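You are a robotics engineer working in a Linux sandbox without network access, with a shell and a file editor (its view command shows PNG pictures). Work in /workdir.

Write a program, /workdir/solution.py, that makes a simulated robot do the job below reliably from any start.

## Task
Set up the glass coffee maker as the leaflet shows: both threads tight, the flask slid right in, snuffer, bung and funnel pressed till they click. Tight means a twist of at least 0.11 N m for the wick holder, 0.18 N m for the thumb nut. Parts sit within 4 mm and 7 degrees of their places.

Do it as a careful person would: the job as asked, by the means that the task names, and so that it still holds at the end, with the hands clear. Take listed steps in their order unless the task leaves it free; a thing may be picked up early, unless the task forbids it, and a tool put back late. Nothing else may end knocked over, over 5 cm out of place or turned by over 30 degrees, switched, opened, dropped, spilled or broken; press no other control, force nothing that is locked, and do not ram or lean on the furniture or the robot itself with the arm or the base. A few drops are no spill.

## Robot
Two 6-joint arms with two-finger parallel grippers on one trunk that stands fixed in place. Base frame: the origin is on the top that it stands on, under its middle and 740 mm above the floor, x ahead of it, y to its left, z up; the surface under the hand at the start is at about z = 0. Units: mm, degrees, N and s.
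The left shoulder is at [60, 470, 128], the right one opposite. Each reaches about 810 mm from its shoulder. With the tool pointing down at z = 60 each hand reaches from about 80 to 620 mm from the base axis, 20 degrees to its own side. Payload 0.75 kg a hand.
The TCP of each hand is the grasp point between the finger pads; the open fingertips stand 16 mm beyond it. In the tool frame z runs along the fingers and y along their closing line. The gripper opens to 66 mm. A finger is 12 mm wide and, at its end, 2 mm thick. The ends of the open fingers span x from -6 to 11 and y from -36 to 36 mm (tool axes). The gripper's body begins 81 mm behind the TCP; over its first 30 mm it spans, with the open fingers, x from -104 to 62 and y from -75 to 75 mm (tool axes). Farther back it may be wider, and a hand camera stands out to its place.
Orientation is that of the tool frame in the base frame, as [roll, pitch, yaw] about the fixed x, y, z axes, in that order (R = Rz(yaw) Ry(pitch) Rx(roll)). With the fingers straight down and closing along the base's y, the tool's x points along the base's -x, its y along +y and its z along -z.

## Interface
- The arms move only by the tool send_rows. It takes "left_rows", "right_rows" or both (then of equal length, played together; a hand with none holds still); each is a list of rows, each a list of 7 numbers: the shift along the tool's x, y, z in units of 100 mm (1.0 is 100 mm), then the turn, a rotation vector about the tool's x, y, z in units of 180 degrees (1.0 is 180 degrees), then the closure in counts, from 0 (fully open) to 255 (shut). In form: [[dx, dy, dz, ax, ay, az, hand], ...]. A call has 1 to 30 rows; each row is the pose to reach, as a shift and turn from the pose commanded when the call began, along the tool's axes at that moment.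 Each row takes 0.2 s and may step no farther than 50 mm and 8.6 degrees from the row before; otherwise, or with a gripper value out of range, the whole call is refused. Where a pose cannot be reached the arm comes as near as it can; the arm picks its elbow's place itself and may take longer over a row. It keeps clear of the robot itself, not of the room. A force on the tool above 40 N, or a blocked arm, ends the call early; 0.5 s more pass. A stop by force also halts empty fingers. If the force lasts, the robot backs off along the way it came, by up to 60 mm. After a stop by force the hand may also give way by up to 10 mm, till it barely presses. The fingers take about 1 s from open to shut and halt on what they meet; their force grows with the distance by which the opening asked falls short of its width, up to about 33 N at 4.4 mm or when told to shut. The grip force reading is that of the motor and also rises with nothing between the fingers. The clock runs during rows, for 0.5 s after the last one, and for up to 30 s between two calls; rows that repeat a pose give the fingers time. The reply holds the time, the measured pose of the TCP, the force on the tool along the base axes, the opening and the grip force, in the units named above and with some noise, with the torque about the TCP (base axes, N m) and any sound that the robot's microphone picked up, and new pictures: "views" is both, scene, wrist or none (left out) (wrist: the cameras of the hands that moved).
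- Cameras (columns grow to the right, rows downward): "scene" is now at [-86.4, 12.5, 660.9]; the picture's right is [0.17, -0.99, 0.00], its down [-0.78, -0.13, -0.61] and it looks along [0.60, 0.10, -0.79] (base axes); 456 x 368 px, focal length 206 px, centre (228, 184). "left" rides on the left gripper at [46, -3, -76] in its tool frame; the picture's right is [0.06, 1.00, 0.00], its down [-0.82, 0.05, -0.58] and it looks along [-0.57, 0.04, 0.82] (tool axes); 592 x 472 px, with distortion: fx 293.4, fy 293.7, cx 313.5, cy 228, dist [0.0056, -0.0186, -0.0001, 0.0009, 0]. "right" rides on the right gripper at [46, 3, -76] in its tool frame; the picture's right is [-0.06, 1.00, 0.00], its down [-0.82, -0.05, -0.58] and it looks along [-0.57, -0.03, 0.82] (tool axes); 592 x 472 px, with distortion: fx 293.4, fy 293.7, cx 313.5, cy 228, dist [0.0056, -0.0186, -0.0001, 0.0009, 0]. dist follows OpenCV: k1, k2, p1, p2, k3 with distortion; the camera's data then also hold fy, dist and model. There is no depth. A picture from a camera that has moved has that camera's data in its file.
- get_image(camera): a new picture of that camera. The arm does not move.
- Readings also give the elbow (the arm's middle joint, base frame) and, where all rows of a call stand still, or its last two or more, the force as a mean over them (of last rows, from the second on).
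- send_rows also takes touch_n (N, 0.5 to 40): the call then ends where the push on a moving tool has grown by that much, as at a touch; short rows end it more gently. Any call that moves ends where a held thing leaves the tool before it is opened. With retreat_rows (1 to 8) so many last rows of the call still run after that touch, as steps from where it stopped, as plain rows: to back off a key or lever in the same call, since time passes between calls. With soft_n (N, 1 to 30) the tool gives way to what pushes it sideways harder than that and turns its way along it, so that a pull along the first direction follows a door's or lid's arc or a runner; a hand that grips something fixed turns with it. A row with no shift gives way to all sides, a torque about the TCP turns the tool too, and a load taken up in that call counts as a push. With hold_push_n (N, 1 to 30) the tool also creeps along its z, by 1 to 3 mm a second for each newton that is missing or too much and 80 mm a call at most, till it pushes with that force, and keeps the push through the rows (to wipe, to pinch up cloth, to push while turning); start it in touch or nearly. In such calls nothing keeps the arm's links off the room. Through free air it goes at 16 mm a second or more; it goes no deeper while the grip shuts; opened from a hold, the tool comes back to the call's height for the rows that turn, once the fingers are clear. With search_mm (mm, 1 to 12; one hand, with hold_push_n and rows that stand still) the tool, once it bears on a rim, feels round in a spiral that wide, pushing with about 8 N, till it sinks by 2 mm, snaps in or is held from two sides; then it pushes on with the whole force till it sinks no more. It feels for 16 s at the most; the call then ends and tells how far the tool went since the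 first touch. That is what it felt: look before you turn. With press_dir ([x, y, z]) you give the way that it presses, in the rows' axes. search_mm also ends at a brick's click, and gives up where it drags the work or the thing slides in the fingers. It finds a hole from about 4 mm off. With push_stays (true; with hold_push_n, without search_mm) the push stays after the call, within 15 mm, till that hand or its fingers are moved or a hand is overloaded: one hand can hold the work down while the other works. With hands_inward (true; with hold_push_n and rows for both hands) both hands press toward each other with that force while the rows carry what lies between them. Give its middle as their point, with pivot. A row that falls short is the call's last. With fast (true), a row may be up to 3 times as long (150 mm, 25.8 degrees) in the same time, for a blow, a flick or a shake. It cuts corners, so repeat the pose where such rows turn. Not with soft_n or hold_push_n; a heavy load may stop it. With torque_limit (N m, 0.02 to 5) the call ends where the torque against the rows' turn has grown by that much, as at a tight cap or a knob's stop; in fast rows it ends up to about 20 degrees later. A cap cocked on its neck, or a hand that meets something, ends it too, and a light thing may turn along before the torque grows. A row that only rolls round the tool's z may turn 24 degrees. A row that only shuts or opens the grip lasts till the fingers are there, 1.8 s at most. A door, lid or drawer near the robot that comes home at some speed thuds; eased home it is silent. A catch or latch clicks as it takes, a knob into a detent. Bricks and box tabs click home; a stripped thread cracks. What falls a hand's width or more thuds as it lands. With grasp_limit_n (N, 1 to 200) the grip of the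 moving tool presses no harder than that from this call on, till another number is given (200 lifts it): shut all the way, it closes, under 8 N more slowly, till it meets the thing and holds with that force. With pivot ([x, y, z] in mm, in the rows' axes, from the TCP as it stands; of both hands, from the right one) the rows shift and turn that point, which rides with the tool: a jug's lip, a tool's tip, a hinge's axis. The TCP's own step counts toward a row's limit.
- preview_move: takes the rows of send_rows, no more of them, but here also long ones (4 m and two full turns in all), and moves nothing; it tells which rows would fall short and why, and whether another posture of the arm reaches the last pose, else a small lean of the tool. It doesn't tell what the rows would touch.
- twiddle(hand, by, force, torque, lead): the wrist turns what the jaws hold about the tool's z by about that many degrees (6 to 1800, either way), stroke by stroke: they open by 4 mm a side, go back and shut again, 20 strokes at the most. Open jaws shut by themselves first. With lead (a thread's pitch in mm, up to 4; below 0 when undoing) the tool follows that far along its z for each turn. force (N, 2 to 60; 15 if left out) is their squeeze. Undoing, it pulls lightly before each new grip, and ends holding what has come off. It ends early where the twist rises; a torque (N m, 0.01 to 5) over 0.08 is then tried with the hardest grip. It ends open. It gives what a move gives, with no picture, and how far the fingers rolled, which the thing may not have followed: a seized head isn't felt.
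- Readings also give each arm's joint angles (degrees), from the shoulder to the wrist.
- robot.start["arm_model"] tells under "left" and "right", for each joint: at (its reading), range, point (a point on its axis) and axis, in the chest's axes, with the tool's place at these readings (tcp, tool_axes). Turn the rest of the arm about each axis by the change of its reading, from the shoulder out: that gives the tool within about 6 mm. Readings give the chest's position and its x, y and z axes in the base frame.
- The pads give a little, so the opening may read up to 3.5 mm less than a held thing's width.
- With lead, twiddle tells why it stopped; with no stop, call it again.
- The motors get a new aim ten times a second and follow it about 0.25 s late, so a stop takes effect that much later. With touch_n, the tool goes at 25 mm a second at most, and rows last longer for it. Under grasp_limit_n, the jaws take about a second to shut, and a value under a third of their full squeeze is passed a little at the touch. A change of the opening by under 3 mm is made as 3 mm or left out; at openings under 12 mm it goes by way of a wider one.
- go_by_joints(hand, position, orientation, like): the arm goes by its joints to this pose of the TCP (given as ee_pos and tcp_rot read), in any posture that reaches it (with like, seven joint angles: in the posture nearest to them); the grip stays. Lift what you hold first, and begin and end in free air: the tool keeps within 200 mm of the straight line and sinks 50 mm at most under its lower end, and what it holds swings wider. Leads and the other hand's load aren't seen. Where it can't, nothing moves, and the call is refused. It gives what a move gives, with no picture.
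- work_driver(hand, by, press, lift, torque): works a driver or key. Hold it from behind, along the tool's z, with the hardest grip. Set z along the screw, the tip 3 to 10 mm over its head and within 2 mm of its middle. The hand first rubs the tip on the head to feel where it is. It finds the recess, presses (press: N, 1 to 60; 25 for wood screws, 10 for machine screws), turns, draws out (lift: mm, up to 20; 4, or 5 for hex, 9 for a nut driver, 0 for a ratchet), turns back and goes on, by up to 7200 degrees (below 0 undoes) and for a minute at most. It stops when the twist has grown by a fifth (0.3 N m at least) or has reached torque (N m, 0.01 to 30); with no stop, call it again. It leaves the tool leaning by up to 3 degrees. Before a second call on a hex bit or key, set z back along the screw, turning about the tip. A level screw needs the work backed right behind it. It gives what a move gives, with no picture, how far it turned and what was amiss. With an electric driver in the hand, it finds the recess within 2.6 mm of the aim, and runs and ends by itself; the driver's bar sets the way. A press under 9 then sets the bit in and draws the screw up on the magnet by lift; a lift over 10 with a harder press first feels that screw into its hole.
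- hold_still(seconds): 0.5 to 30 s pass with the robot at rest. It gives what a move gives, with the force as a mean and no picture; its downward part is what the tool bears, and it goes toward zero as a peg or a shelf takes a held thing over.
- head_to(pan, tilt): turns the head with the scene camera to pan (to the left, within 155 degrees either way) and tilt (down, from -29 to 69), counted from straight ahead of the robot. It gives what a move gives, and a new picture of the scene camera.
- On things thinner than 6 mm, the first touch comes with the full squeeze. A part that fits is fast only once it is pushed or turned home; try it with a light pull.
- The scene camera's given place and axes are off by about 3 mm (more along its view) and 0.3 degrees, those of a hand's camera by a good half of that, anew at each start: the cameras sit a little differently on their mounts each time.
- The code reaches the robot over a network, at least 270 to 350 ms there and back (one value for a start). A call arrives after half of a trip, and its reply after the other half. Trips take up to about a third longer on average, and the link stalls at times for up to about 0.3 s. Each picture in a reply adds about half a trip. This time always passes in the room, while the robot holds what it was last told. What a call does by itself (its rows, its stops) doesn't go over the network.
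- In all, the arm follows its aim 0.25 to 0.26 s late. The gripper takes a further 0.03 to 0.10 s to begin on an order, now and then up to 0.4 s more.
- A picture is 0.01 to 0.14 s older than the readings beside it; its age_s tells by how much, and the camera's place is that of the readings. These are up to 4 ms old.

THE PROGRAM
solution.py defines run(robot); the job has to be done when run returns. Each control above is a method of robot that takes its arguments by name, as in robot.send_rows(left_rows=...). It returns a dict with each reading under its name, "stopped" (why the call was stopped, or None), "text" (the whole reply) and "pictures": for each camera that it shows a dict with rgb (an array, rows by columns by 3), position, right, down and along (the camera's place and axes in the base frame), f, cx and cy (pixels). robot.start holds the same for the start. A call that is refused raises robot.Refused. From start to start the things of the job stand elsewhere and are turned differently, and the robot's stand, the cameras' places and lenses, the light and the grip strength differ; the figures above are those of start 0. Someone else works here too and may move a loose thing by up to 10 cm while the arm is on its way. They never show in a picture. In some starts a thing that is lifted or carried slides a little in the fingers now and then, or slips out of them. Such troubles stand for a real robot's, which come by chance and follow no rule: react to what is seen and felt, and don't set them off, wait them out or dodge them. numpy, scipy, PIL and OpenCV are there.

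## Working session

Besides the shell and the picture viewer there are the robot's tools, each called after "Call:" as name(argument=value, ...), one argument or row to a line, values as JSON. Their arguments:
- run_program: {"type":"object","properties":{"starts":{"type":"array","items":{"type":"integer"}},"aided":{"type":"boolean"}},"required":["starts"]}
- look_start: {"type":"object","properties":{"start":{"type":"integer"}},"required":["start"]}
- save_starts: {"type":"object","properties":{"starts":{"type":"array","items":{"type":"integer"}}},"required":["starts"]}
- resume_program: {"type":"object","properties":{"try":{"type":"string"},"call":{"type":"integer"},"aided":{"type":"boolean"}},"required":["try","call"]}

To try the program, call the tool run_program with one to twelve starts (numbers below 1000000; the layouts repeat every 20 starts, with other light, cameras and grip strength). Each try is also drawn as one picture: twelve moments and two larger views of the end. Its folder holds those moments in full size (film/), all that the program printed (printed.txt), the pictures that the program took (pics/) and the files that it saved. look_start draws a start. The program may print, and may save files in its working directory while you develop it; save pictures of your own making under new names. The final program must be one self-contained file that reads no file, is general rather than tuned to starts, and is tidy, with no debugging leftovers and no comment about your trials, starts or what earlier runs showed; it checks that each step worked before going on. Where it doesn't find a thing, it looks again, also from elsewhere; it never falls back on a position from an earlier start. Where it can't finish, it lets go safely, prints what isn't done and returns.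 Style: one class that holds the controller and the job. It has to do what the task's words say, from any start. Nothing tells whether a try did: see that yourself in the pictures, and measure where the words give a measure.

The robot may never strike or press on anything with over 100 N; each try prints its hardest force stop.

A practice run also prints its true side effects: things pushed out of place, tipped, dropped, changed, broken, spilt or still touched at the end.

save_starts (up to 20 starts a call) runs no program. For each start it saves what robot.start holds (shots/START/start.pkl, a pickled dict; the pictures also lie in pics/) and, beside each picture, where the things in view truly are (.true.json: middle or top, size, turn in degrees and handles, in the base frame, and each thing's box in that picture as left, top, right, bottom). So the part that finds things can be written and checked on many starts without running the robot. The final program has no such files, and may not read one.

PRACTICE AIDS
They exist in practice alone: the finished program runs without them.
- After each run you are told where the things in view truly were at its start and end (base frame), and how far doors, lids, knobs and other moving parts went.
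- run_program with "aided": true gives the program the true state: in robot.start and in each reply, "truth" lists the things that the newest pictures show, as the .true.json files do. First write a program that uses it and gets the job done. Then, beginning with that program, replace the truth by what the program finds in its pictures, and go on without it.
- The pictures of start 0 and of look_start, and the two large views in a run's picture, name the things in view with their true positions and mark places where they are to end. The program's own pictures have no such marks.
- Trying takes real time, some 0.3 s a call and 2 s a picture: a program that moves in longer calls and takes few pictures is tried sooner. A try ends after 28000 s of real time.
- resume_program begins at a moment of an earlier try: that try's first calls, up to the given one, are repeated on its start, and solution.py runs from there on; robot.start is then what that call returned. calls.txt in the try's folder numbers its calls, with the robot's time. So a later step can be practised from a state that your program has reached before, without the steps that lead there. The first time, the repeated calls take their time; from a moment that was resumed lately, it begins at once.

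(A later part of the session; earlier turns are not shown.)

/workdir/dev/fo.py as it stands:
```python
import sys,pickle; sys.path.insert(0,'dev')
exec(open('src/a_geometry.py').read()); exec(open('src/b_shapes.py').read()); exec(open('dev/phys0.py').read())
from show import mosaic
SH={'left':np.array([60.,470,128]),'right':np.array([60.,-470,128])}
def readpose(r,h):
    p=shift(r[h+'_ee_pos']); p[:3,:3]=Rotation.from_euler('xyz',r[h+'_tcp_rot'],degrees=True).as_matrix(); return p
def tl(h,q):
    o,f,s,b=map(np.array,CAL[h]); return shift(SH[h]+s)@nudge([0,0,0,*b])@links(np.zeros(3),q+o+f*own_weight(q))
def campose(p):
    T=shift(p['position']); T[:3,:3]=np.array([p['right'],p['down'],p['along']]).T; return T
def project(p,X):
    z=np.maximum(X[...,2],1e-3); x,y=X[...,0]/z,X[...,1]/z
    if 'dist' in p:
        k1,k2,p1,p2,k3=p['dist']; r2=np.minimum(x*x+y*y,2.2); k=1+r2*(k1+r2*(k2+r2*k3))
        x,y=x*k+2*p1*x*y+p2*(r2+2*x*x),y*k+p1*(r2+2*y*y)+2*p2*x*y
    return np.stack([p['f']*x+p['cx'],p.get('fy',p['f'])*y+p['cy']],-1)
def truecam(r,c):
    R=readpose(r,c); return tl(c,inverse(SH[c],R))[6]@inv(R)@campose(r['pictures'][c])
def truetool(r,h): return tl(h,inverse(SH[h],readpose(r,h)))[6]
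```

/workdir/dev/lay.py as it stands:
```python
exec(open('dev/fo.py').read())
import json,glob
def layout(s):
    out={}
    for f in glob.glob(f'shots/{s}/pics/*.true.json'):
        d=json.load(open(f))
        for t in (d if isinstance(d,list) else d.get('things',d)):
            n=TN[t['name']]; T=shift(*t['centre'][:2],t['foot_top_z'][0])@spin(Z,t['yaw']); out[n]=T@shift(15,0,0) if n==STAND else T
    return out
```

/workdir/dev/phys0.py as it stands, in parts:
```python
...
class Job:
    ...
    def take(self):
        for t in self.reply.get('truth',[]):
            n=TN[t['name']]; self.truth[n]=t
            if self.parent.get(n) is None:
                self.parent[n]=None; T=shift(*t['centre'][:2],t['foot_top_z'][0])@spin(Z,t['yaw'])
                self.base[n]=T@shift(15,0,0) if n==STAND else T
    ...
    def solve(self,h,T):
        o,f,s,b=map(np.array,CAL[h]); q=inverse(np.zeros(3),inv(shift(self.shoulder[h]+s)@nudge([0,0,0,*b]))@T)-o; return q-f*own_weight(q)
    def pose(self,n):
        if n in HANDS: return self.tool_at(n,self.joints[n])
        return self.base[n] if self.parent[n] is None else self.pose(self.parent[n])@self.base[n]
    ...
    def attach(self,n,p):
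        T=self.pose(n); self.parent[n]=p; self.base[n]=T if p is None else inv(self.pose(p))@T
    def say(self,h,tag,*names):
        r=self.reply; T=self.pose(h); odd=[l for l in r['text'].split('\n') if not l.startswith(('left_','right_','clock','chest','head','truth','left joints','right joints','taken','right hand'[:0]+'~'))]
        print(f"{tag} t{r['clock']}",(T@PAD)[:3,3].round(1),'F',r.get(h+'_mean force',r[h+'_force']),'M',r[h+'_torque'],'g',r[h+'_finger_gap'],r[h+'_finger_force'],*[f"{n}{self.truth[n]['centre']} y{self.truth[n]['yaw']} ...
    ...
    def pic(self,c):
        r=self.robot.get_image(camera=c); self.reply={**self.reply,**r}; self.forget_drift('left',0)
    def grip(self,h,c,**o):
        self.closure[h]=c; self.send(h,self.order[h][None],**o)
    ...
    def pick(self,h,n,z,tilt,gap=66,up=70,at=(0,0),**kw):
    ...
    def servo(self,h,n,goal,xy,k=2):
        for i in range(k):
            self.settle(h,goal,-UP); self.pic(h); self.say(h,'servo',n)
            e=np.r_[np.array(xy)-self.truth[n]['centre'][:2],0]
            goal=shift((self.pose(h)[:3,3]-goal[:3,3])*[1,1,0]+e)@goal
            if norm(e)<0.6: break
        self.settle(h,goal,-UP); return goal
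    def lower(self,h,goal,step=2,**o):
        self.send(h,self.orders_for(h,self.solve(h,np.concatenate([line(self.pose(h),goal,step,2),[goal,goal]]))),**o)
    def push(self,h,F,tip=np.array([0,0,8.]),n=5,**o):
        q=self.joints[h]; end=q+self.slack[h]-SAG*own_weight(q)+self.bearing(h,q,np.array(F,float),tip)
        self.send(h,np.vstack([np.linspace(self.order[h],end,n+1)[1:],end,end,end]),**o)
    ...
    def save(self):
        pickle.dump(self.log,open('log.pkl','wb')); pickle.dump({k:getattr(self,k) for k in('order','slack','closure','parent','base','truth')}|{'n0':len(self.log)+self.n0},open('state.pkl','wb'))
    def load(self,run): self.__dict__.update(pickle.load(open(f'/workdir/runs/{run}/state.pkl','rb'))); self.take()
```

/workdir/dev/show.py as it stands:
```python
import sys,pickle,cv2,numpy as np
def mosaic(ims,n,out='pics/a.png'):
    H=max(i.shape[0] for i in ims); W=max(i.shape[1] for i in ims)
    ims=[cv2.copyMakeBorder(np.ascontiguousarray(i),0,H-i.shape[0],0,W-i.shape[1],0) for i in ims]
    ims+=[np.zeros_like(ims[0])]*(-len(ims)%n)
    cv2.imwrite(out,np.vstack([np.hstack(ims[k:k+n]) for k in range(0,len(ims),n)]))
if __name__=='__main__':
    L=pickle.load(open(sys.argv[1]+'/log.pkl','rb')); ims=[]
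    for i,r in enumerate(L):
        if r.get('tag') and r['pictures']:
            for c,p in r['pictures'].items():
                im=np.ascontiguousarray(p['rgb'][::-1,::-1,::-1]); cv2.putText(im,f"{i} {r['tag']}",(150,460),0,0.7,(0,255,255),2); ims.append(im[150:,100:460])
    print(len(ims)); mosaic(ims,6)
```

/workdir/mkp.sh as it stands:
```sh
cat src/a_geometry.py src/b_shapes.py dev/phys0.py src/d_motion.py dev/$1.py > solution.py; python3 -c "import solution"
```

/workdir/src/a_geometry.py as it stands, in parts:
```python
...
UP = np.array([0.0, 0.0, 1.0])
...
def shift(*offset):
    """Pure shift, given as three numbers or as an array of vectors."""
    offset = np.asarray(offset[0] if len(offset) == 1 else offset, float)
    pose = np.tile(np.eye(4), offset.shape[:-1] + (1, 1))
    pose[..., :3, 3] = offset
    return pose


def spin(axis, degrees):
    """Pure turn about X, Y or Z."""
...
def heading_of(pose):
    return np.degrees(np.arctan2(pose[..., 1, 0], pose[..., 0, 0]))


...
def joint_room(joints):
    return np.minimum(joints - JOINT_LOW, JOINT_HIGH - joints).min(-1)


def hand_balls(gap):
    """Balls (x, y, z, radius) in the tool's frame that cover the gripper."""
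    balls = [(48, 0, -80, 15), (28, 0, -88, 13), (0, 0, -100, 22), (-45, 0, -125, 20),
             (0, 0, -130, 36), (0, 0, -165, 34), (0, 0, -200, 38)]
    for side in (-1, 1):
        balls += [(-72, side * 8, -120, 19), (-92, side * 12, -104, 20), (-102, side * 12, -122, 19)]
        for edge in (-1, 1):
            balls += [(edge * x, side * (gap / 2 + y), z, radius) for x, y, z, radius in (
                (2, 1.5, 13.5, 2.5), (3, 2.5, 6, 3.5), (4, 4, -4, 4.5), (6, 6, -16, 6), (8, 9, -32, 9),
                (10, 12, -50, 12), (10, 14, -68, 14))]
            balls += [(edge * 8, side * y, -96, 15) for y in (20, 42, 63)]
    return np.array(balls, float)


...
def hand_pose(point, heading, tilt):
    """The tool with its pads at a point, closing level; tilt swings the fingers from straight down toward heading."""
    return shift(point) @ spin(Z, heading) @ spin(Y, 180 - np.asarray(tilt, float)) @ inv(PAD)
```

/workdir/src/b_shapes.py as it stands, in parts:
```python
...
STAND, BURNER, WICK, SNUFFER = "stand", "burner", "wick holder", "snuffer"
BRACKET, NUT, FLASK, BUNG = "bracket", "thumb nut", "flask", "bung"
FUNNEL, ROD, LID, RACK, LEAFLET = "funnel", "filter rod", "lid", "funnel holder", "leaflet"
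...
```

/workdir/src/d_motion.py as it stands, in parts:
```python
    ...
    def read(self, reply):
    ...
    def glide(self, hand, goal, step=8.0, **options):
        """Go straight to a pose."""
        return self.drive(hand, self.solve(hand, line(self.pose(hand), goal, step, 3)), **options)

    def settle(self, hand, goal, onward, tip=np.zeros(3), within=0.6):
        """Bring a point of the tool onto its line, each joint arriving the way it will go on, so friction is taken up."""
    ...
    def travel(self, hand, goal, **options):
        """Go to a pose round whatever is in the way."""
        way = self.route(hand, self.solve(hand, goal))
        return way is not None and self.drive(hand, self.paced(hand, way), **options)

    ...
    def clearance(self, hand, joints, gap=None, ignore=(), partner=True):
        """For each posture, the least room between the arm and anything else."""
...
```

```bash
cd /workdir
python3 - <<'EOF'
s=open('src/a_geometry.py').read()
old=s[s.index("            balls += [(edge * x, side * (gap / 2 + y), z, radius)"):s.index("            balls += [(edge * 8, side * y, -96, 15)")]
new='''            balls += [(edge * x, side * (gap / 2 + y), z, radius) for x, y, z, radius in (
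                (4.5, 1, 14, 2), (6, 2, 8, 2.5), (7.5, 2.5, 1, 3), (9, 4, -8, 4), (11, 5, -19, 5.5), (13, 7, -32, 7),
                (15, 10, -48, 10), (12, 13, -68, 14))]
'''
s=s.replace(old,new); open('src/a_geometry.py','w').write(s)
EOF
cat > dev/e13.py <<'EOF'

def run(robot):
    j=Job(robot); h='left'; j.load('028_start1'); t0=time.time()
    def pinch(c,hd,t,s): return hand_pose(np.array(c,float)+(spin(Z,hd)@[1,s*32.5,0,0])[:3],hd,t)
    try:
        c=j.pose(BUNG)[:3,3]*[1,1,0]; t=50
        f=j.pose(FUNNEL)[:3,3]+[0,0,217-5]
        j.closure[h]=int(255*(1-30/66))
        for hd in range(-180,180,20):
            for s in (-1,1):
                q=j.solve(h,np.array([pinch(f,hd,t,s),pinch(f+[0,0,125],hd,t,s),pinch(f+[0,0,215],hd,t,s)]))
                if joint_room(q).min()>0: print(hd,s,joint_room(q).round(),j.clearance(h,q,20,[FUNNEL]).round())
        hd,s=-60,1
        T=pinch(f,hd,t,s)
        assert j.travel(h,shift(0,0,40)@T,views='both')
        print(j.travel('right',hand_pose(f+[110,-110,10],130,75),views='wrist'))
        j.glide(h,shift(0,0,15)@T,views='wrist'); j.settle(h,T,-UP); j.pic(h); j.pic('right'); j.say(h,'at',FUNNEL,RACK)
        j.grip(h,255,views='wrist',grasp_limit_n=200); j.say(h,'shut',FUNNEL,RACK); j.attach(FUNNEL,h); j.pic('right')
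        for d in (10,60,125):
            j.glide(h,shift(0,0,d)@T,step=5,views='wrist'); j.say(h,'up',FUNNEL,RACK)
        j.pic('right'); print(j.travel('right',hand_pose([330,-120,240],120,75)))
        j.glide(h,shift(0,0,215)@T,step=10)
        G=pinch(c+[0,0,214+212+12],-70,t,s)
        j.glide(h,G,step=12,views='wrist'); j.say(h,'over',FUNNEL,BUNG); print('expected',j.pose(FUNNEL)[:3,3])
        G=j.servo(h,FUNNEL,shift(0,0,-6)@G,c[:2]); j.pic('right'); print(j.truth[FUNNEL]['foot_top_z'])
        print('real',time.time()-t0)
    finally: j.save()
EOF
sh mkp.sh e13; (for i in $(seq 1 40); do sleep 10; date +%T; top -b -n 1 | sed -n 8,10p; done > /tmp/mon.txt 2>&1 &)
```

```text
(no output)
```

Call:
resume_program(
  try="028_start1",
  call=474,
  aided=true,
)

```text
start 1: the program ran to its end; ended at 1119 s after 24 calls; force stops 0; side effects: coffee funnel is still touched; picture: runs/030_start1/film.png
truly, at the start (base frame, mm): coffee maker stand middle [221.0, -12.0, 104.0], turned 94.0 degrees; spirit burner middle [297.0, -221.0, 18.0], turned 106.0 degrees; flask bracket middle [101.0, -177.0, 10.0], turned 104.0 degrees; coffee flask middle [233.0, 204.0, 63.0], turned 69.0 degrees; filter rod middle [100.0, 288.0, 75.0], turned 57.0 degrees; funnel lid middle [243.0, 323.0, 17.0], turned 119.0 degrees; wick holder middle [354.0, 8.0, 14.0], turned 67.0 degrees; snuffer cap middle [257.0, -321.0, 9.0], turned 61.0 degrees; thumb nut middle [168.0, -379.0, 12.0], turned 70.0 degrees; rubber bung middle [351.0, 95.0, 12.0], turned 110.0 degrees; glass funnel middle [56.0, 221.0, 127.0], turned 57.0 degrees; funnel holder middle [70.0, 248.0, 65.0], turned 57.0 degrees
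truly, at the end (base frame, mm): coffee maker stand middle [230.0, -18.0, 104.0], turned 83.0 degrees; spirit burner middle [231.0, -4.0, 24.0], turned 61.0 degrees; flask bracket middle [229.0, -29.0, 186.0], turned 83.0 degrees; coffee flask middle [232.0, 0.0, 139.0], turned 92.0 degrees; filter rod middle [101.0, 289.0, 75.0], turned 56.0 degrees; funnel lid middle [243.0, 323.0, 17.0], turned 119.0 degrees; wick holder middle [231.0, -4.0, 46.0], turned -10.0 degrees; thumb nut middle [223.0, -75.0, 207.0], turned 90.0 degrees; rubber bung middle [232.0, 0.0, 202.0], turned 101.0 degrees; glass funnel middle [230.0, -2.0, 329.0], turned 31.0 degrees
-160 1 [29. 13.  3.] [91. 98. 77.]
-140 -1 [22. 22. 13.] [ 91. 116. 100.]
-140 1 [36. 25. 14.] [ 91. 121. 102.]
-120 -1 [10. 15. 23.] [ 91. 139. 142.]
-120 1 [24. 25. 25.] [ 91. 142. 133.]
-100 -1 [ 6. 11. 20.] [ 91. 136. 142.]
-100 1 [12. 16. 24.] [ 91. 140. 142.]
-80 -1 [13. 17. 25.] [ 91. 140. 142.]
-80 1 [ 5. 11. 20.] [ 91. 136. 142.]
-60 -1 [25. 26. 24.] [ 91. 142. 129.]
-60 1 [11. 15. 23.] [ 91. 139. 142.]
-40 -1 [37. 23. 13.] [ 91. 118.  99.]
-40 1 [23. 21. 11.] [ 91. 113.  97.]
-20 -1 [28. 12.  2.] [91. 95. 75.]
True
at t1079.0 [ 84.7 237.1 229.4] F [-0.6, 0.1, 2.0] M [0.06, -0.02, 0.01] g 29.8 0.1 funnel[56.0, 221.0, 127.0] y57.0 t1 funnel holder[70.0, 248.0, 65.0] y57.0 t0
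shut t1081.5 [ 85.4 235.9 231. ] F [-0.21, -1.07, 2.96] M [0.16, 0.03, 0.0] g 5.6 32.0 funnel[54.0, 225.0, 128.0] y39.0 t2 funnel holder[67.0, 250.0, 66.0] y55.0 t1
up t1083.6 [ 85.2 238.1 239.2] F [-0.5, 0.2, -4.7] M [0.02, -0.05, -0.03] g 5.4 32.0 funnel[55.0, 227.0, 136.0] y40.0 t2 funnel holder[69.0, 252.0, 66.0] y56.0 t1
up t1087.0 [ 84.8 234.8 288.2] F [0.2, 1.5, -3.8] M [0.03, 0.03, -0.06] g 5.2 32.5 funnel[56.0, 224.0, 185.0] y40.0 t2 funnel holder[70.0, 250.0, 65.0] y56.0 t0
up t1091.0 [ 83.8 235.5 355.7] F [1.1, 1.4, -4.1] M [-0.05, 0.0, 0.0] g 5.2 32.3 funnel[54.0, 223.0, 252.0] y40.0 t3 funnel holder[69.0, 250.0, 65.0] y56.0 t0
True
over t1105.0 [264.9  11.9 436.8] F [-2.9, 5.2, -6.7] M [-0.07, -0.03, 0.04] g 5.0 32.4 funnel[233.0, 4.0, 334.0] y31.0 t3 bung[232.0, 0.0, 202.0] y101.0 t0
expected [230.26   8.54 224.  ]
servo t1115.5 [262.    6.4 433.5] F [2.4, -6.0, 3.3] M [0.0, -0.03, 0.11] g 5.0 32.3 funnel[231.0, -2.0, 331.0] y31.0 t3
[218.0, 440.0]
real 60.04437184333801
```

```bash
tail -40 /tmp/mon.txt
```

```text
06:43:42
 3569 agent     20   0  411652 100320  47444 R  39.5   2.5   0:00.43 python3.13
 3566 agent     20   0   18852  15088   8780 S   4.9   0.4   0:00.03 python3.13
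    1 root      10 -10   67436  14616   9960 S   0.0   0.4   0:22.52 process_a+
06:43:52
    1 root      10 -10   67388  14508   9960 S   0.0   0.4   0:22.56 process_a+
    2 root      20   0       0      0      0 S   0.0   0.0   0:00.00 kthreadd
    3 root      20   0       0      0      0 S   0.0   0.0   0:00.00 pool_work+
06:44:03
    1 root      10 -10   67316  14496   9960 S   4.9   0.4   0:22.60 process_a+
  440 root      20   0   27376  21752   5648 S   4.9   0.5   0:28.00 python3.13
    2 root      20   0       0      0      0 S   0.0   0.0   0:00.00 kthreadd
06:44:13
  676 root      20   0       0      0      0 I   4.9   0.0   0:19.75 kdamond.0
    1 root      10 -10   66892  14072   9960 S   0.0   0.3   0:22.63 process_a+
    2 root      20   0       0      0      0 S   0.0   0.0   0:00.00 kthreadd
06:44:23
    1 root      10 -10   66892  14072   9960 S   0.0   0.3   0:22.66 process_a+
    2 root      20   0       0      0      0 S   0.0   0.0   0:00.00 kthreadd
    3 root      20   0       0      0      0 S   0.0   0.0   0:00.00 pool_work+
06:44:33
  676 root      20   0       0      0      0 I   4.9   0.0   0:19.82 kdamond.0
    1 root      10 -10   67316  14492   9960 S   0.0   0.4   0:22.70 process_a+
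    2 root      20   0       0      0      0 S   0.0   0.0   0:00.00 kthreadd
06:44:43
    1 root      10 -10   66876  14060   9960 S   0.0   0.3   0:22.74 process_a+
    2 root      20   0       0      0      0 S   0.0   0.0   0:00.00 kthreadd
    3 root      20   0       0      0      0 S   0.0   0.0   0:00.00 pool_work+
06:44:54
    1 root      10 -10   66876  14060   9960 S   0.0   0.3   0:22.76 process_a+
    2 root      20   0       0      0      0 S   0.0   0.0   0:00.00 kthreadd
    3 root      20   0       0      0      0 S   0.0   0.0   0:00.00 pool_work+
06:45:04
  676 root      20   0       0      0      0 I   4.9   0.0   0:19.92 kdamond.0
    1 root      10 -10   66876  14060   9960 S   0.0   0.3   0:22.79 process_a+
    2 root      20   0       0      0      0 S   0.0   0.0   0:00.00 kthreadd
06:45:14
    1 root      10 -10   68308  15196   9960 S   0.0   0.4   0:22.83 process_a+
    2 root      20   0       0      0      0 S   0.0   0.0   0:00.00 kthreadd
    3 root      20   0       0      0      0 S   0.0   0.0   0:00.00 pool_work+
```

```bash
cd /workdir; ls runs/030_start1/pics/*.png | tr '\n' ' '; tail -3 runs/030_start1/calls.txt; python3 -c "
import cv2,sys,glob
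sys.path.insert(0,'dev')
from show import mosaic
f=sorted(glob.glob('runs/030_start1/pics/*.png'))
ims=[cv2.imread(f[k])[::-1,::-1] for k in [2,4,5,7,-3,-1]]
mosaic(ims,3)
"
```

```text
runs/030_start1/pics/551_right.png runs/030_start1/pics/552_left.png runs/030_start1/pics/552_scene.png runs/030_start1/pics/553_right.png runs/030_start1/pics/554_left.png runs/030_start1/pics/557_left.png runs/030_start1/pics/558_right.png runs/030_start1/pics/559_left.png runs/030_start1/pics/560_right.png runs/030_start1/pics/561_left.png runs/030_start1/pics/562_left.png runs/030_start1/pics/563_left.png runs/030_start1/pics/564_right.png runs/030_start1/pics/567_left.png runs/030_start1/pics/573_left.png runs/030_start1/pics/575_right.png 496 1115.9 s get_image
497 1118.1 s send_rows
498 1118.4 s get_image
```

View /workdir/pics/a.png

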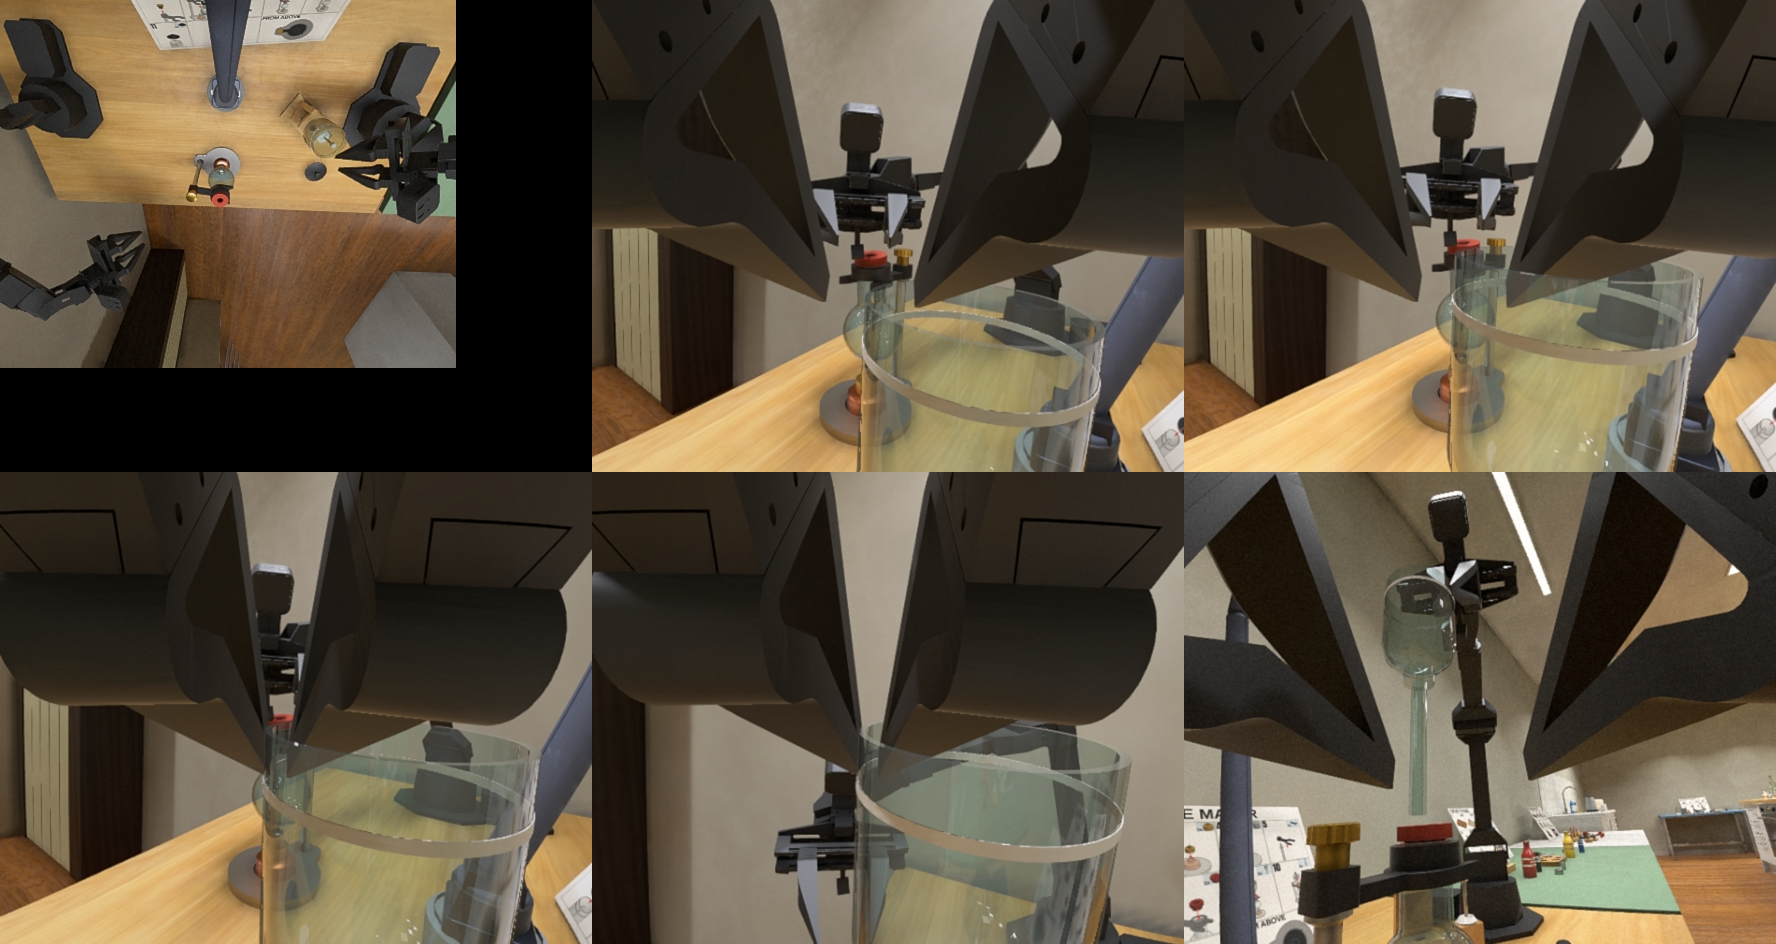

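```bash
cd /workdir; cat > dev/e14.py <<'EOF'

def run(robot):
    j=Job(robot); h='left'; j.load('030_start1'); t0=time.time()
    try:
        c=j.pose(BUNG)[:3,3]*[1,1,0]
        j.closure['right']=0
        for hd in (140,50):
            print(j.travel('right',hand_pose(c+[0,0,245]-70*spin(Z,hd)[:3,0],hd,60),views='wrist'))
    finally: j.save()
EOF
sh mkp.sh e14
```

```text
(no output)
```

Call:
resume_program(
  try="030_start1",
  call=498,
  aided=true,
)

```text
start 1: the program ran to its end; ended at 1131 s after 3 calls; force stops 0; side effects: coffee funnel is still touched; picture: runs/031_start1/film.png
truly, at the start (base frame, mm): coffee maker stand middle [221.0, -12.0, 104.0], turned 94.0 degrees; spirit burner middle [297.0, -221.0, 18.0], turned 106.0 degrees; flask bracket middle [101.0, -177.0, 10.0], turned 104.0 degrees; coffee flask middle [233.0, 204.0, 63.0], turned 69.0 degrees; filter rod middle [100.0, 288.0, 75.0], turned 57.0 degrees; funnel lid middle [243.0, 323.0, 17.0], turned 119.0 degrees; wick holder middle [354.0, 8.0, 14.0], turned 67.0 degrees; snuffer cap middle [257.0, -321.0, 9.0], turned 61.0 degrees; thumb nut middle [168.0, -379.0, 12.0], turned 70.0 degrees; rubber bung middle [351.0, 95.0, 12.0], turned 110.0 degrees; glass funnel middle [56.0, 221.0, 127.0], turned 57.0 degrees; funnel holder middle [70.0, 248.0, 65.0], turned 57.0 degrees
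truly, at the end (base frame, mm): coffee maker stand middle [230.0, -18.0, 104.0], turned 83.0 degrees; spirit burner middle [231.0, -4.0, 24.0], turned 61.0 degrees; flask bracket middle [229.0, -29.0, 186.0], turned 83.0 degrees; coffee flask middle [232.0, 0.0, 139.0], turned 92.0 degrees; filter rod middle [101.0, 289.0, 75.0], turned 56.0 degrees; funnel lid middle [243.0, 323.0, 17.0], turned 119.0 degrees; wick holder middle [231.0, -4.0, 46.0], turned -10.0 degrees; snuffer cap middle [231.0, -4.0, 56.0], turned 138.0 degrees; thumb nut middle [223.0, -75.0, 207.0], turned 90.0 degrees; rubber bung middle [232.0, 0.0, 202.0], turned 101.0 degrees; glass funnel middle [231.0, -1.0, 330.0], turned 32.0 degrees; funnel holder middle [69.0, 250.0, 65.0], turned 56.0 degrees; leaflet middle [-205.0, 25.0, 133.0], turned 96.0 degrees
True
True
```

```bash
cd /workdir; tail -3 runs/031_start1/calls.txt; python3 -c "
import cv2,sys,glob
sys.path.insert(0,'dev')
from show import mosaic
f=sorted(glob.glob('runs/031_start1/pics/*.png')); print(f)
ims=[cv2.resize(cv2.imread(k)[::-1,::-1][172:,130:430],None,fx=3,fy=3,interpolation=cv2.INTER_CUBIC) for k in f[-2:]]
mosaic(ims,2)
"
```

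```text
499 1121.3 s send_rows
500 1128.6 s send_rows
501 1130.2 s send_rows
['runs/031_start1/pics/577_right.png', 'runs/031_start1/pics/578_right.png', 'runs/031_start1/pics/579_right.png', 'runs/031_start1/pics/580_right.png']
```

View /workdir/pics/a.png

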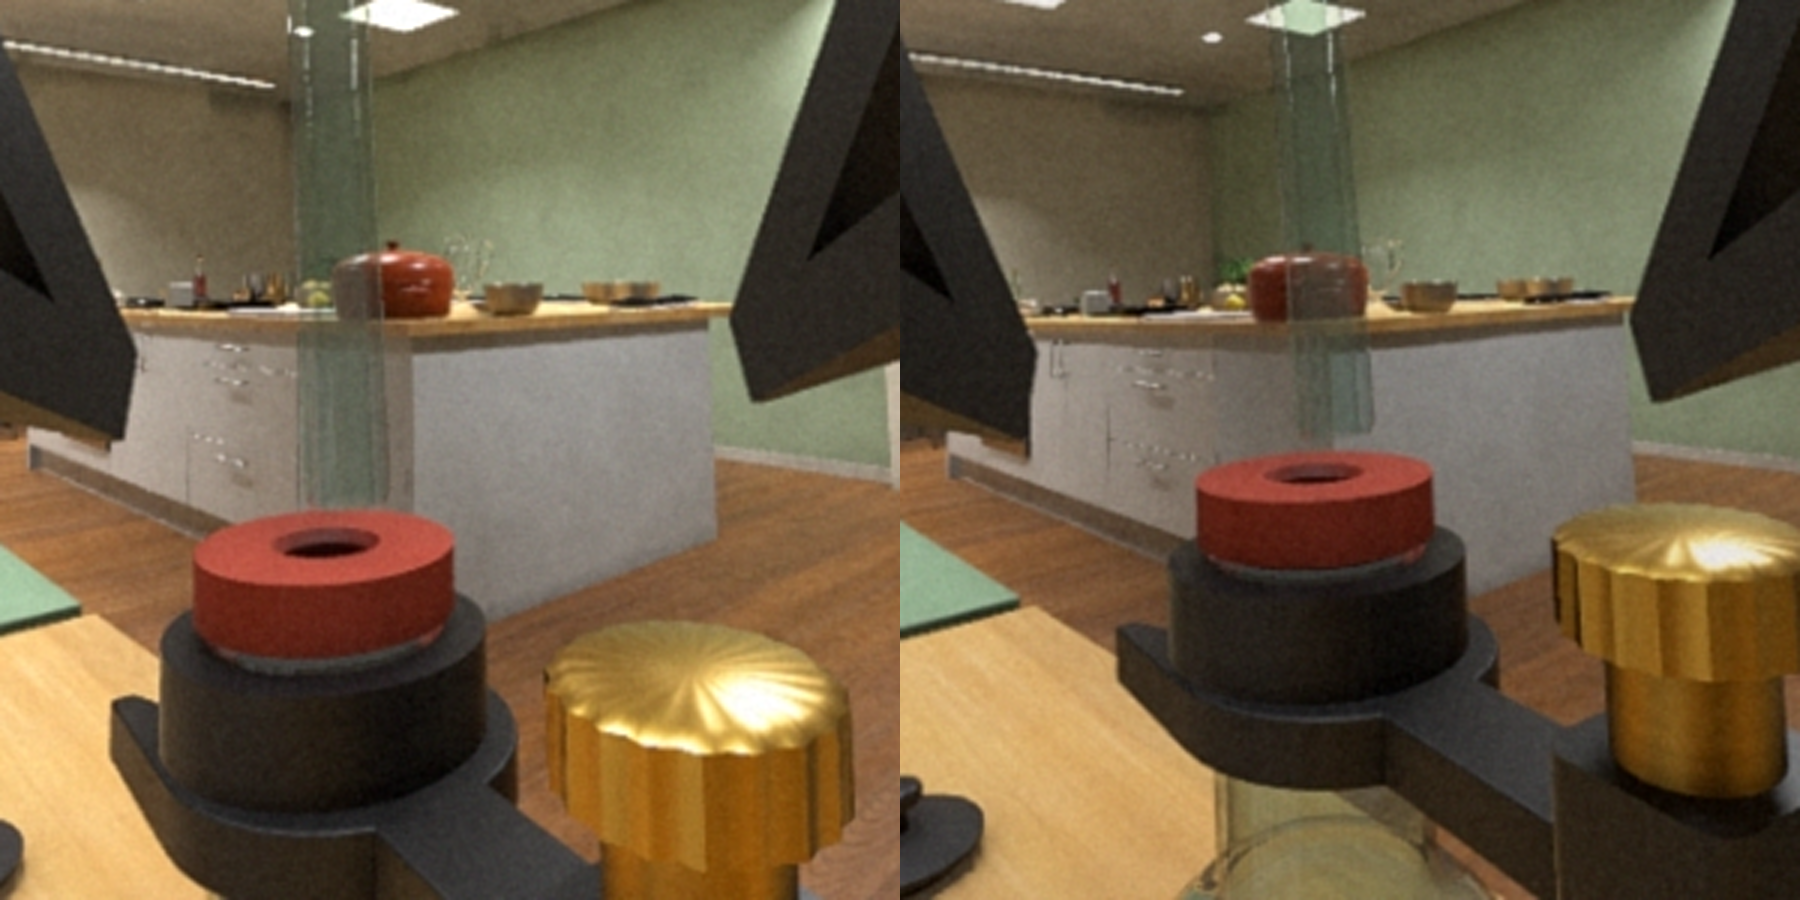

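```bash
cd /workdir; cat > dev/e15.py <<'EOF'

def run(robot):
    j=Job(robot); h='left'; j.load('031_start1'); t0=time.time()
    try:
        c=j.pose(BUNG)[:3,3]*[1,1,0]
        print(j.travel('right',hand_pose(c+[0,0,265]-110*spin(Z,130)[:3,0],130,60)))
        tip=c+[-1,-6.3,219]
        G=shift(c+[0,0,219])@spin(X,2.5)@shift(-tip)@j.pose(h)
        j.glide(h,shift(0,0,6)@G); j.settle(h,G,-UP); j.pic('right'); j.pic(h); j.say(h,'over',FUNNEL,BUNG)
        for d in (4,8,14,30,60,90,105,112,116,119):
            j.lower(h,shift(0,0,-d)@G,step=3,**({'views':'wrist'} if d in(8,30,90,112,116,119) else {})); j.say(h,'down%d'%d,FUNNEL,BUNG); print(j.truth[FUNNEL]['foot_top_z'])
            if d in (14,90): j.pic('right')
        j.pic('right')
        for F in (5,10,15,20):
            j.push(h,[0,0,-F],views='wrist'); j.say(h,'push%d'%F,FUNNEL,BUNG); print(j.truth[FUNNEL]['foot_top_z'])
            if 'heard' in j.reply['text']: break
        j.pic('right')
        j.push(h,[0,0,0],n=2); j.grip(h,int(255*(1-24/66)),views='wrist'); j.attach(FUNNEL,None); j.take()
        j.glide(h,shift(0,0,40)@j.pose(h),views='both'); j.say(h,'left',FUNNEL,BUNG,STAND); j.pic('right')
    finally: j.save()
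EOF
sh mkp.sh e15
```

```text
(no output)
```

Call:
resume_program(
  try="031_start1",
  call=501,
  aided=true,
)

```text
start 1: the program ran to its end; ended at 1187 s after 28 calls; force stops 0; side effects: none; picture: runs/032_start1/film.png
truly, at the start (base frame, mm): coffee maker stand middle [221.0, -12.0, 104.0], turned 94.0 degrees; spirit burner middle [297.0, -221.0, 18.0], turned 106.0 degrees; flask bracket middle [101.0, -177.0, 10.0], turned 104.0 degrees; coffee flask middle [233.0, 204.0, 63.0], turned 69.0 degrees; filter rod middle [100.0, 288.0, 75.0], turned 57.0 degrees; funnel lid middle [243.0, 323.0, 17.0], turned 119.0 degrees; wick holder middle [354.0, 8.0, 14.0], turned 67.0 degrees; snuffer cap middle [257.0, -321.0, 9.0], turned 61.0 degrees; thumb nut middle [168.0, -379.0, 12.0], turned 70.0 degrees; rubber bung middle [351.0, 95.0, 12.0], turned 110.0 degrees; glass funnel middle [56.0, 221.0, 127.0], turned 57.0 degrees; funnel holder middle [70.0, 248.0, 65.0], turned 57.0 degrees
truly, at the end (base frame, mm): coffee maker stand middle [230.0, -18.0, 104.0], turned 83.0 degrees; spirit burner middle [231.0, -4.0, 24.0], turned 61.0 degrees; flask bracket middle [229.0, -29.0, 186.0], turned 83.0 degrees; coffee flask middle [233.0, 1.0, 139.0], turned 93.0 degrees; filter rod middle [101.0, 289.0, 75.0], turned 56.0 degrees; funnel lid middle [243.0, 323.0, 17.0], turned 119.0 degrees; wick holder middle [231.0, -4.0, 46.0], turned -10.0 degrees; thumb nut middle [223.0, -75.0, 207.0], turned 90.0 degrees; rubber bung middle [233.0, 1.0, 201.0], turned 107.0 degrees; glass funnel middle [233.0, 1.0, 211.0], turned 41.0 degrees; funnel holder middle [69.0, 250.0, 65.0], turned 56.0 degrees
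1 bung[232.0, 0.0, 202.0] y101.0 t0
down4 t1148.1 [263.2   5.8 429.6] F [2.39, -6.26, 4.17] M [0.12, -0.03, -0.02] g 4.8 32.2 funnel[232.0, 1.0, 327.0] y32.0 t1 bung[232.0, 0.0, 202.0] y101.0 t0
[218.0, 436.0]
down8 t1149.8 [263.4   5.6 426.3] F [2.78, -6.57, 4.03] M [0.13, -0.07, -0.05] g 4.8 31.6 funnel[232.0, 1.0, 323.0] y32.0 t1 bung[232.0, 0.0, 202.0] y101.0 t0
[214.0, 432.0]
down14 t1151.8 [262.2   6.9 423. ] F [1.26, -3.92, 2.39] M [-0.06, -0.06, 0.05] g 4.8 31.6 funnel[231.0, 1.0, 320.0] y32.0 t1 bung[232.0, 0.0, 202.0] y101.0 t0
[211.0, 430.0]
down30 t1154.9 [263.9   5.5 404. ] F [2.18, -5.48, 3.31] M [0.11, 0.08, 0.06] g 4.8 32.0 funnel[232.0, 0.0, 301.0] y32.0 t1 bung[232.0, -1.0, 202.0] y101.0 t0
[192.0, 411.0]
down60 t1158.6 [262.7   5.  373.8] F [2.78, -5.44, 2.43] M [0.12, 0.0, 0.0] g 4.8 31.9 funnel[231.0, 0.0, 271.0] y32.0 t1 bung[232.0, -1.0, 202.0] y103.0 t0
[162.0, 380.0]
down90 t1162.0 [263.6   5.8 343.6] F [1.81, -5.7, 1.9] M [0.08, 0.03, 0.04] g 4.8 32.1 funnel[232.0, 0.0, 241.0] y32.0 t1 bung[232.0, -1.0, 202.0] y102.0 t0
[131.0, 350.0]
down105 t1165.1 [262.1   5.8 328.9] F [2.84, -5.4, 1.56] M [0.1, 0.01, 0.0] g 4.8 32.0 funnel[231.0, 0.0, 226.0] y32.0 t1 bung[231.0, -1.0, 202.0] y101.0 t0
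[117.0, 336.0]
down112 t1167.0 [262.5   5.8 324.2] F [1.91, -4.64, 1.28] M [0.09, -0.04, -0.03] g 4.8 31.4 funnel[231.0, 0.0, 221.0] y32.0 t1 bung[231.0, -1.0, 202.0] y102.0 t0
[112.0, 331.0]
down116 t1169.0 [262.6   6.  319.6] F [1.88, -4.56, 1.33] M [0.12, -0.02, -0.02] g 4.8 32.5 funnel[231.0, 0.0, 216.0] y32.0 t1 bung[231.0, 0.0, 202.0] y102.0 t0
[107.0, 326.0]
down119 t1170.8 [263.    6.  315.5] F [2.21, -5.23, 1.08] M [0.1, -0.06, 0.03] g 4.8 31.6 funnel[231.0, 0.0, 213.0] y32.0 t1 bung[232.0, 0.0, 202.0] y102.0 t1
[103.0, 322.0]
push5 t1173.9 [263.7   8.9 314.3] F [2.15, -3.72, 4.04] M [-0.17, 0.03, 0.01] g 4.8 31.9 funnel[231.0, 1.0, 212.0] y34.0 t2 bung[231.0, 0.0, 202.0] y104.0 t2
[102.0, 322.0]
push10 t1176.6 [265.1  14.3 312.4] F [2.5, -3.89, 8.68] M [-0.28, 0.05, 0.08] g 4.4 31.5 funnel[231.0, 1.0, 211.0] y36.0 t4 bung[231.0, 0.0, 201.0] y105.0 t4
[99.0, 323.0]
push15 t1179.2 [268.4  25.2 310.9] F [1.46, -0.16, 12.25] M [-0.39, 0.01, 0.11] g 4.2 32.0 funnel[232.0, 3.0, 212.0] y38.0 t8 bung[232.0, 2.0, 202.0] y107.0 t7 heard: snap
[97.0, 326.0]
left t1185.6 [267.6  26.5 357.1] F [-2.0, 3.5, -3.1] M [-0.09, -0.02, -0.03] g 24.0 0.0 funnel[233.0, 1.0, 211.0] y41.0 t0 bung[233.0, 1.0, 201.0] y107.0 t0 stand[230.0, -18.0, 104.0] y83.0 t0
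```

```bash
cd /workdir; tail -1 runs/032_start1/calls.txt
cat > dev/e16.py <<'EOF'

def run(robot):
    j=Job(robot); h='left'; j.load('032_start1'); t0=time.time()
    try:
        c=j.pose(FUNNEL)[:3,3]*[1,1,0]
        T=j.pick(h,ROD,110,45,gap=36,up=60,headings=np.array([-60,-40,-20,0.]))
        hd=heading_of(T)+180
        j.glide(h,shift(0,0,320)@T,step=15); G=hand_pose(c+[0,0,440],-70,45); j.glide(h,G,step=12,views='wrist')
        print(j.travel('right',hand_pose(c+[0,0,290]-110*spin(Z,130)[:3,0],130,60),views='wrist'))
        G=j.servo(h,ROD,hand_pose(c+[0,0,345],-70,45),c[:2]); j.pic('right')
        G=shift(3,0,0)@G; j.settle(h,G,-UP)
        for d in (8,14,20,26,32):
            j.lower(h,shift(0,0,-d)@G,step=2,views='wrist'); j.say(h,'down%d'%d,ROD,FUNNEL); print(j.truth[ROD]['foot_top_z'])
        j.pic('right')
        j.grip(h,int(255*(1-22/66)),views='wrist'); j.attach(ROD,None); j.take(); j.say(h,'open',ROD); j.pic('right'); print(j.truth[ROD])
        j.glide(h,shift(0,0,40)@j.pose(h),views='wrist')
        T=j.pick(h,LID,28,40,gap=46,up=60,headings=np.array([-80,-60,-40,-20,0.]))
        j.glide(h,shift(0,0,330)@T,step=15); G=hand_pose(c+[0,0,319+28+15],-70,40); j.glide(h,G,step=12,views='wrist')
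        G=j.servo(h,LID,hand_pose(c+[0,0,319+28+4],-70,40),c[:2]); j.pic('right')
        G=shift(3,0,0)@G; j.settle(h,G,-UP)
        for d in (4,8,12):
            j.lower(h,shift(0,0,-d)@G,step=2,views='wrist'); j.say(h,'down%d'%d,LID,FUNNEL); print(j.truth[LID]['foot_top_z'])
        j.pic('right')
        j.grip(h,int(255*(1-32/66)),views='wrist'); j.attach(LID,None); j.take(); j.say(h,'open',LID); j.pic('right'); print(j.truth[LID])
        j.glide(h,shift(0,0,40)@j.pose(h),views='both')
    finally: j.save()
EOF
sh mkp.sh e16
```

```text
529 1186.2 s get_image
```

Call:
resume_program(
  try="032_start1",
  call=529,
  aided=true,
)

```text
start 1: the program ran to its end; ended at 1334 s after 67 calls; force stops 0; side effects: none; picture: runs/033_start1/film.png
truly, at the start (base frame, mm): coffee maker stand middle [221.0, -12.0, 104.0], turned 94.0 degrees; spirit burner middle [297.0, -221.0, 18.0], turned 106.0 degrees; flask bracket middle [101.0, -177.0, 10.0], turned 104.0 degrees; coffee flask middle [233.0, 204.0, 63.0], turned 69.0 degrees; filter rod middle [100.0, 288.0, 75.0], turned 57.0 degrees; funnel lid middle [243.0, 323.0, 17.0], turned 119.0 degrees; wick holder middle [354.0, 8.0, 14.0], turned 67.0 degrees; snuffer cap middle [257.0, -321.0, 9.0], turned 61.0 degrees; thumb nut middle [168.0, -379.0, 12.0], turned 70.0 degrees; rubber bung middle [351.0, 95.0, 12.0], turned 110.0 degrees; glass funnel middle [56.0, 221.0, 127.0], turned 57.0 degrees; funnel holder middle [70.0, 248.0, 65.0], turned 57.0 degrees
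truly, at the end (base frame, mm): coffee maker stand middle [230.0, -18.0, 104.0], turned 83.0 degrees; spirit burner middle [231.0, -4.0, 24.0], turned 61.0 degrees; flask bracket middle [229.0, -29.0, 186.0], turned 83.0 degrees; coffee flask middle [234.0, 1.0, 139.0], turned 93.0 degrees; filter rod middle [235.0, 1.0, 251.0], turned -14.0 degrees; funnel lid middle [235.0, 1.0, 333.0], turned 128.0 degrees; wick holder middle [231.0, -4.0, 46.0], turned -10.0 degrees; thumb nut middle [223.0, -75.0, 207.0], turned 90.0 degrees; rubber bung middle [234.0, 1.0, 201.0], turned 107.0 degrees; glass funnel middle [234.0, 2.0, 211.0], turned 40.0 degrees
347.0]
down14 t1250.0 [236.2   0.1 332.8] F [0.69, -4.41, 2.51] M [0.05, 0.11, -0.01] g 11.6 32.0 filter rod[236.0, 1.0, 282.0] y-13.0 t0 funnel[234.0, 1.0, 211.0] y41.0 t0
[223.0, 340.0]
down20 t1252.3 [236.4  -0.3 326.2] F [0.36, -4.68, 2.39] M [0.12, 0.17, 0.02] g 11.6 32.4 filter rod[236.0, 1.0, 275.0] y-13.0 t0 funnel[234.0, 1.0, 211.0] y41.0 t0
[216.0, 333.0]
down26 t1254.5 [236.1  -0.1 319.5] F [0.96, -5.43, 2.28] M [0.04, 0.04, 0.03] g 11.6 31.8 filter rod[235.0, 1.0, 268.0] y-13.0 t0 funnel[234.0, 1.0, 211.0] y41.0 t0
[209.0, 326.0]
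down32 t1256.7 [236.2   0.1 314. ] F [1.39, -5.13, 2.45] M [0.07, -0.01, -0.04] g 11.6 32.1 filter rod[235.0, 1.0, 263.0] y-13.0 t0 funnel[234.0, 1.0, 211.0] y41.0 t0
[204.0, 321.0]
open t1258.7 [236.4   0.1 315.2] F [1.1, -5.04, 2.64] M [0.08, 0.06, 0.05] g 21.6 0.0 filter rod[235.0, 2.0, 251.0] y-14.0 t1
{'name': 'filter rod', 'centre': [235.0, 2.0, 251.0], 'size': [34.0, 34.0, 117.0], 'yaw': -14.0, 'tilt': 1, 'foot_top_z': [192.0, 309.0]}
  best -80.0 -12.5 [ -6. -13. 158. -63.  44. 123.]
at lid t1278.3 [243.8 323.2  29. ] F [0.5, -0.5, 1.6] M [-0.01, 0.05, -0.08] g 45.6 0.0 lid[243.0, 323.0, 17.0] y119.0 t0
shut t1279.7 [243.4 323.4  28.6] F [1.09, 0.83, 1.13] M [-0.02, -0.09, -0.03] g 19.8 31.8 lid[244.0, 323.0, 17.0] y119.0 t0
lifted t1282.5 [243.5 322.4  89.7] F [-1.5, -0.3, -2.9] M [0.02, -0.07, 0.04] g 19.8 31.9 lid[244.0, 322.0, 78.0] y118.0 t1
   expected [243.92 321.82  61.09]
servo t1298.3 [232.5   1.1 352.3] F [1.6, -5.6, 3.14] M [0.1, 0.08, 0.04] g 19.8 32.3 lid[233.0, 2.0, 341.0] y128.0 t1
servo t1309.0 [233.1   0.6 355. ] F [0.7, -5.8, 2.9] M [0.1, 0.07, 0.01] g 19.8 31.7 lid[233.0, 1.0, 344.0] y128.0 t1
down4 t1323.9 [236.5   0.2 349.9] F [1.04, -4.84, 2.6] M [0.05, 0.03, 0.05] g 19.8 32.0 lid[236.0, 1.0, 339.0] y128.0 t0 funnel[234.0, 1.0, 211.0] y40.0 t0
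[322.0, 356.0]
down8 t1326.2 [237.1   0.4 346.9] F [2.78, -4.61, 4.19] M [0.08, -0.04, -0.06] g 19.8 32.2 lid[237.0, 1.0, 336.0] y128.0 t1 funnel[234.0, 1.0, 211.0] y40.0 t0
[318.0, 353.0]
down12 t1328.4 [237.1   0.8 346.8] F [1.17, -5.01, 5.3] M [-0.07, -0.09, 0.06] g 19.8 31.3 lid[237.0, 1.0, 336.0] y128.0 t1 funnel[234.0, 1.0, 211.0] y40.0 t0
[317.0, 354.0]
open t1330.3 [238.4   1.8 345. ] F [1.17, -3.88, 2.65] M [-0.05, -0.03, -0.06] g 31.8 0.1 lid[235.0, 1.0, 333.0] y128.0 t6
{'name': 'funnel lid', 'centre': [235.0, 1.0, 333.0], 'size': [74.0, 74.0, 34.0], 'yaw': 128.0, 'tilt': 6, 'foot_top_z': [310.0, 356.0], 'handles': [[234.0, 2.0, 346.0]]}
```

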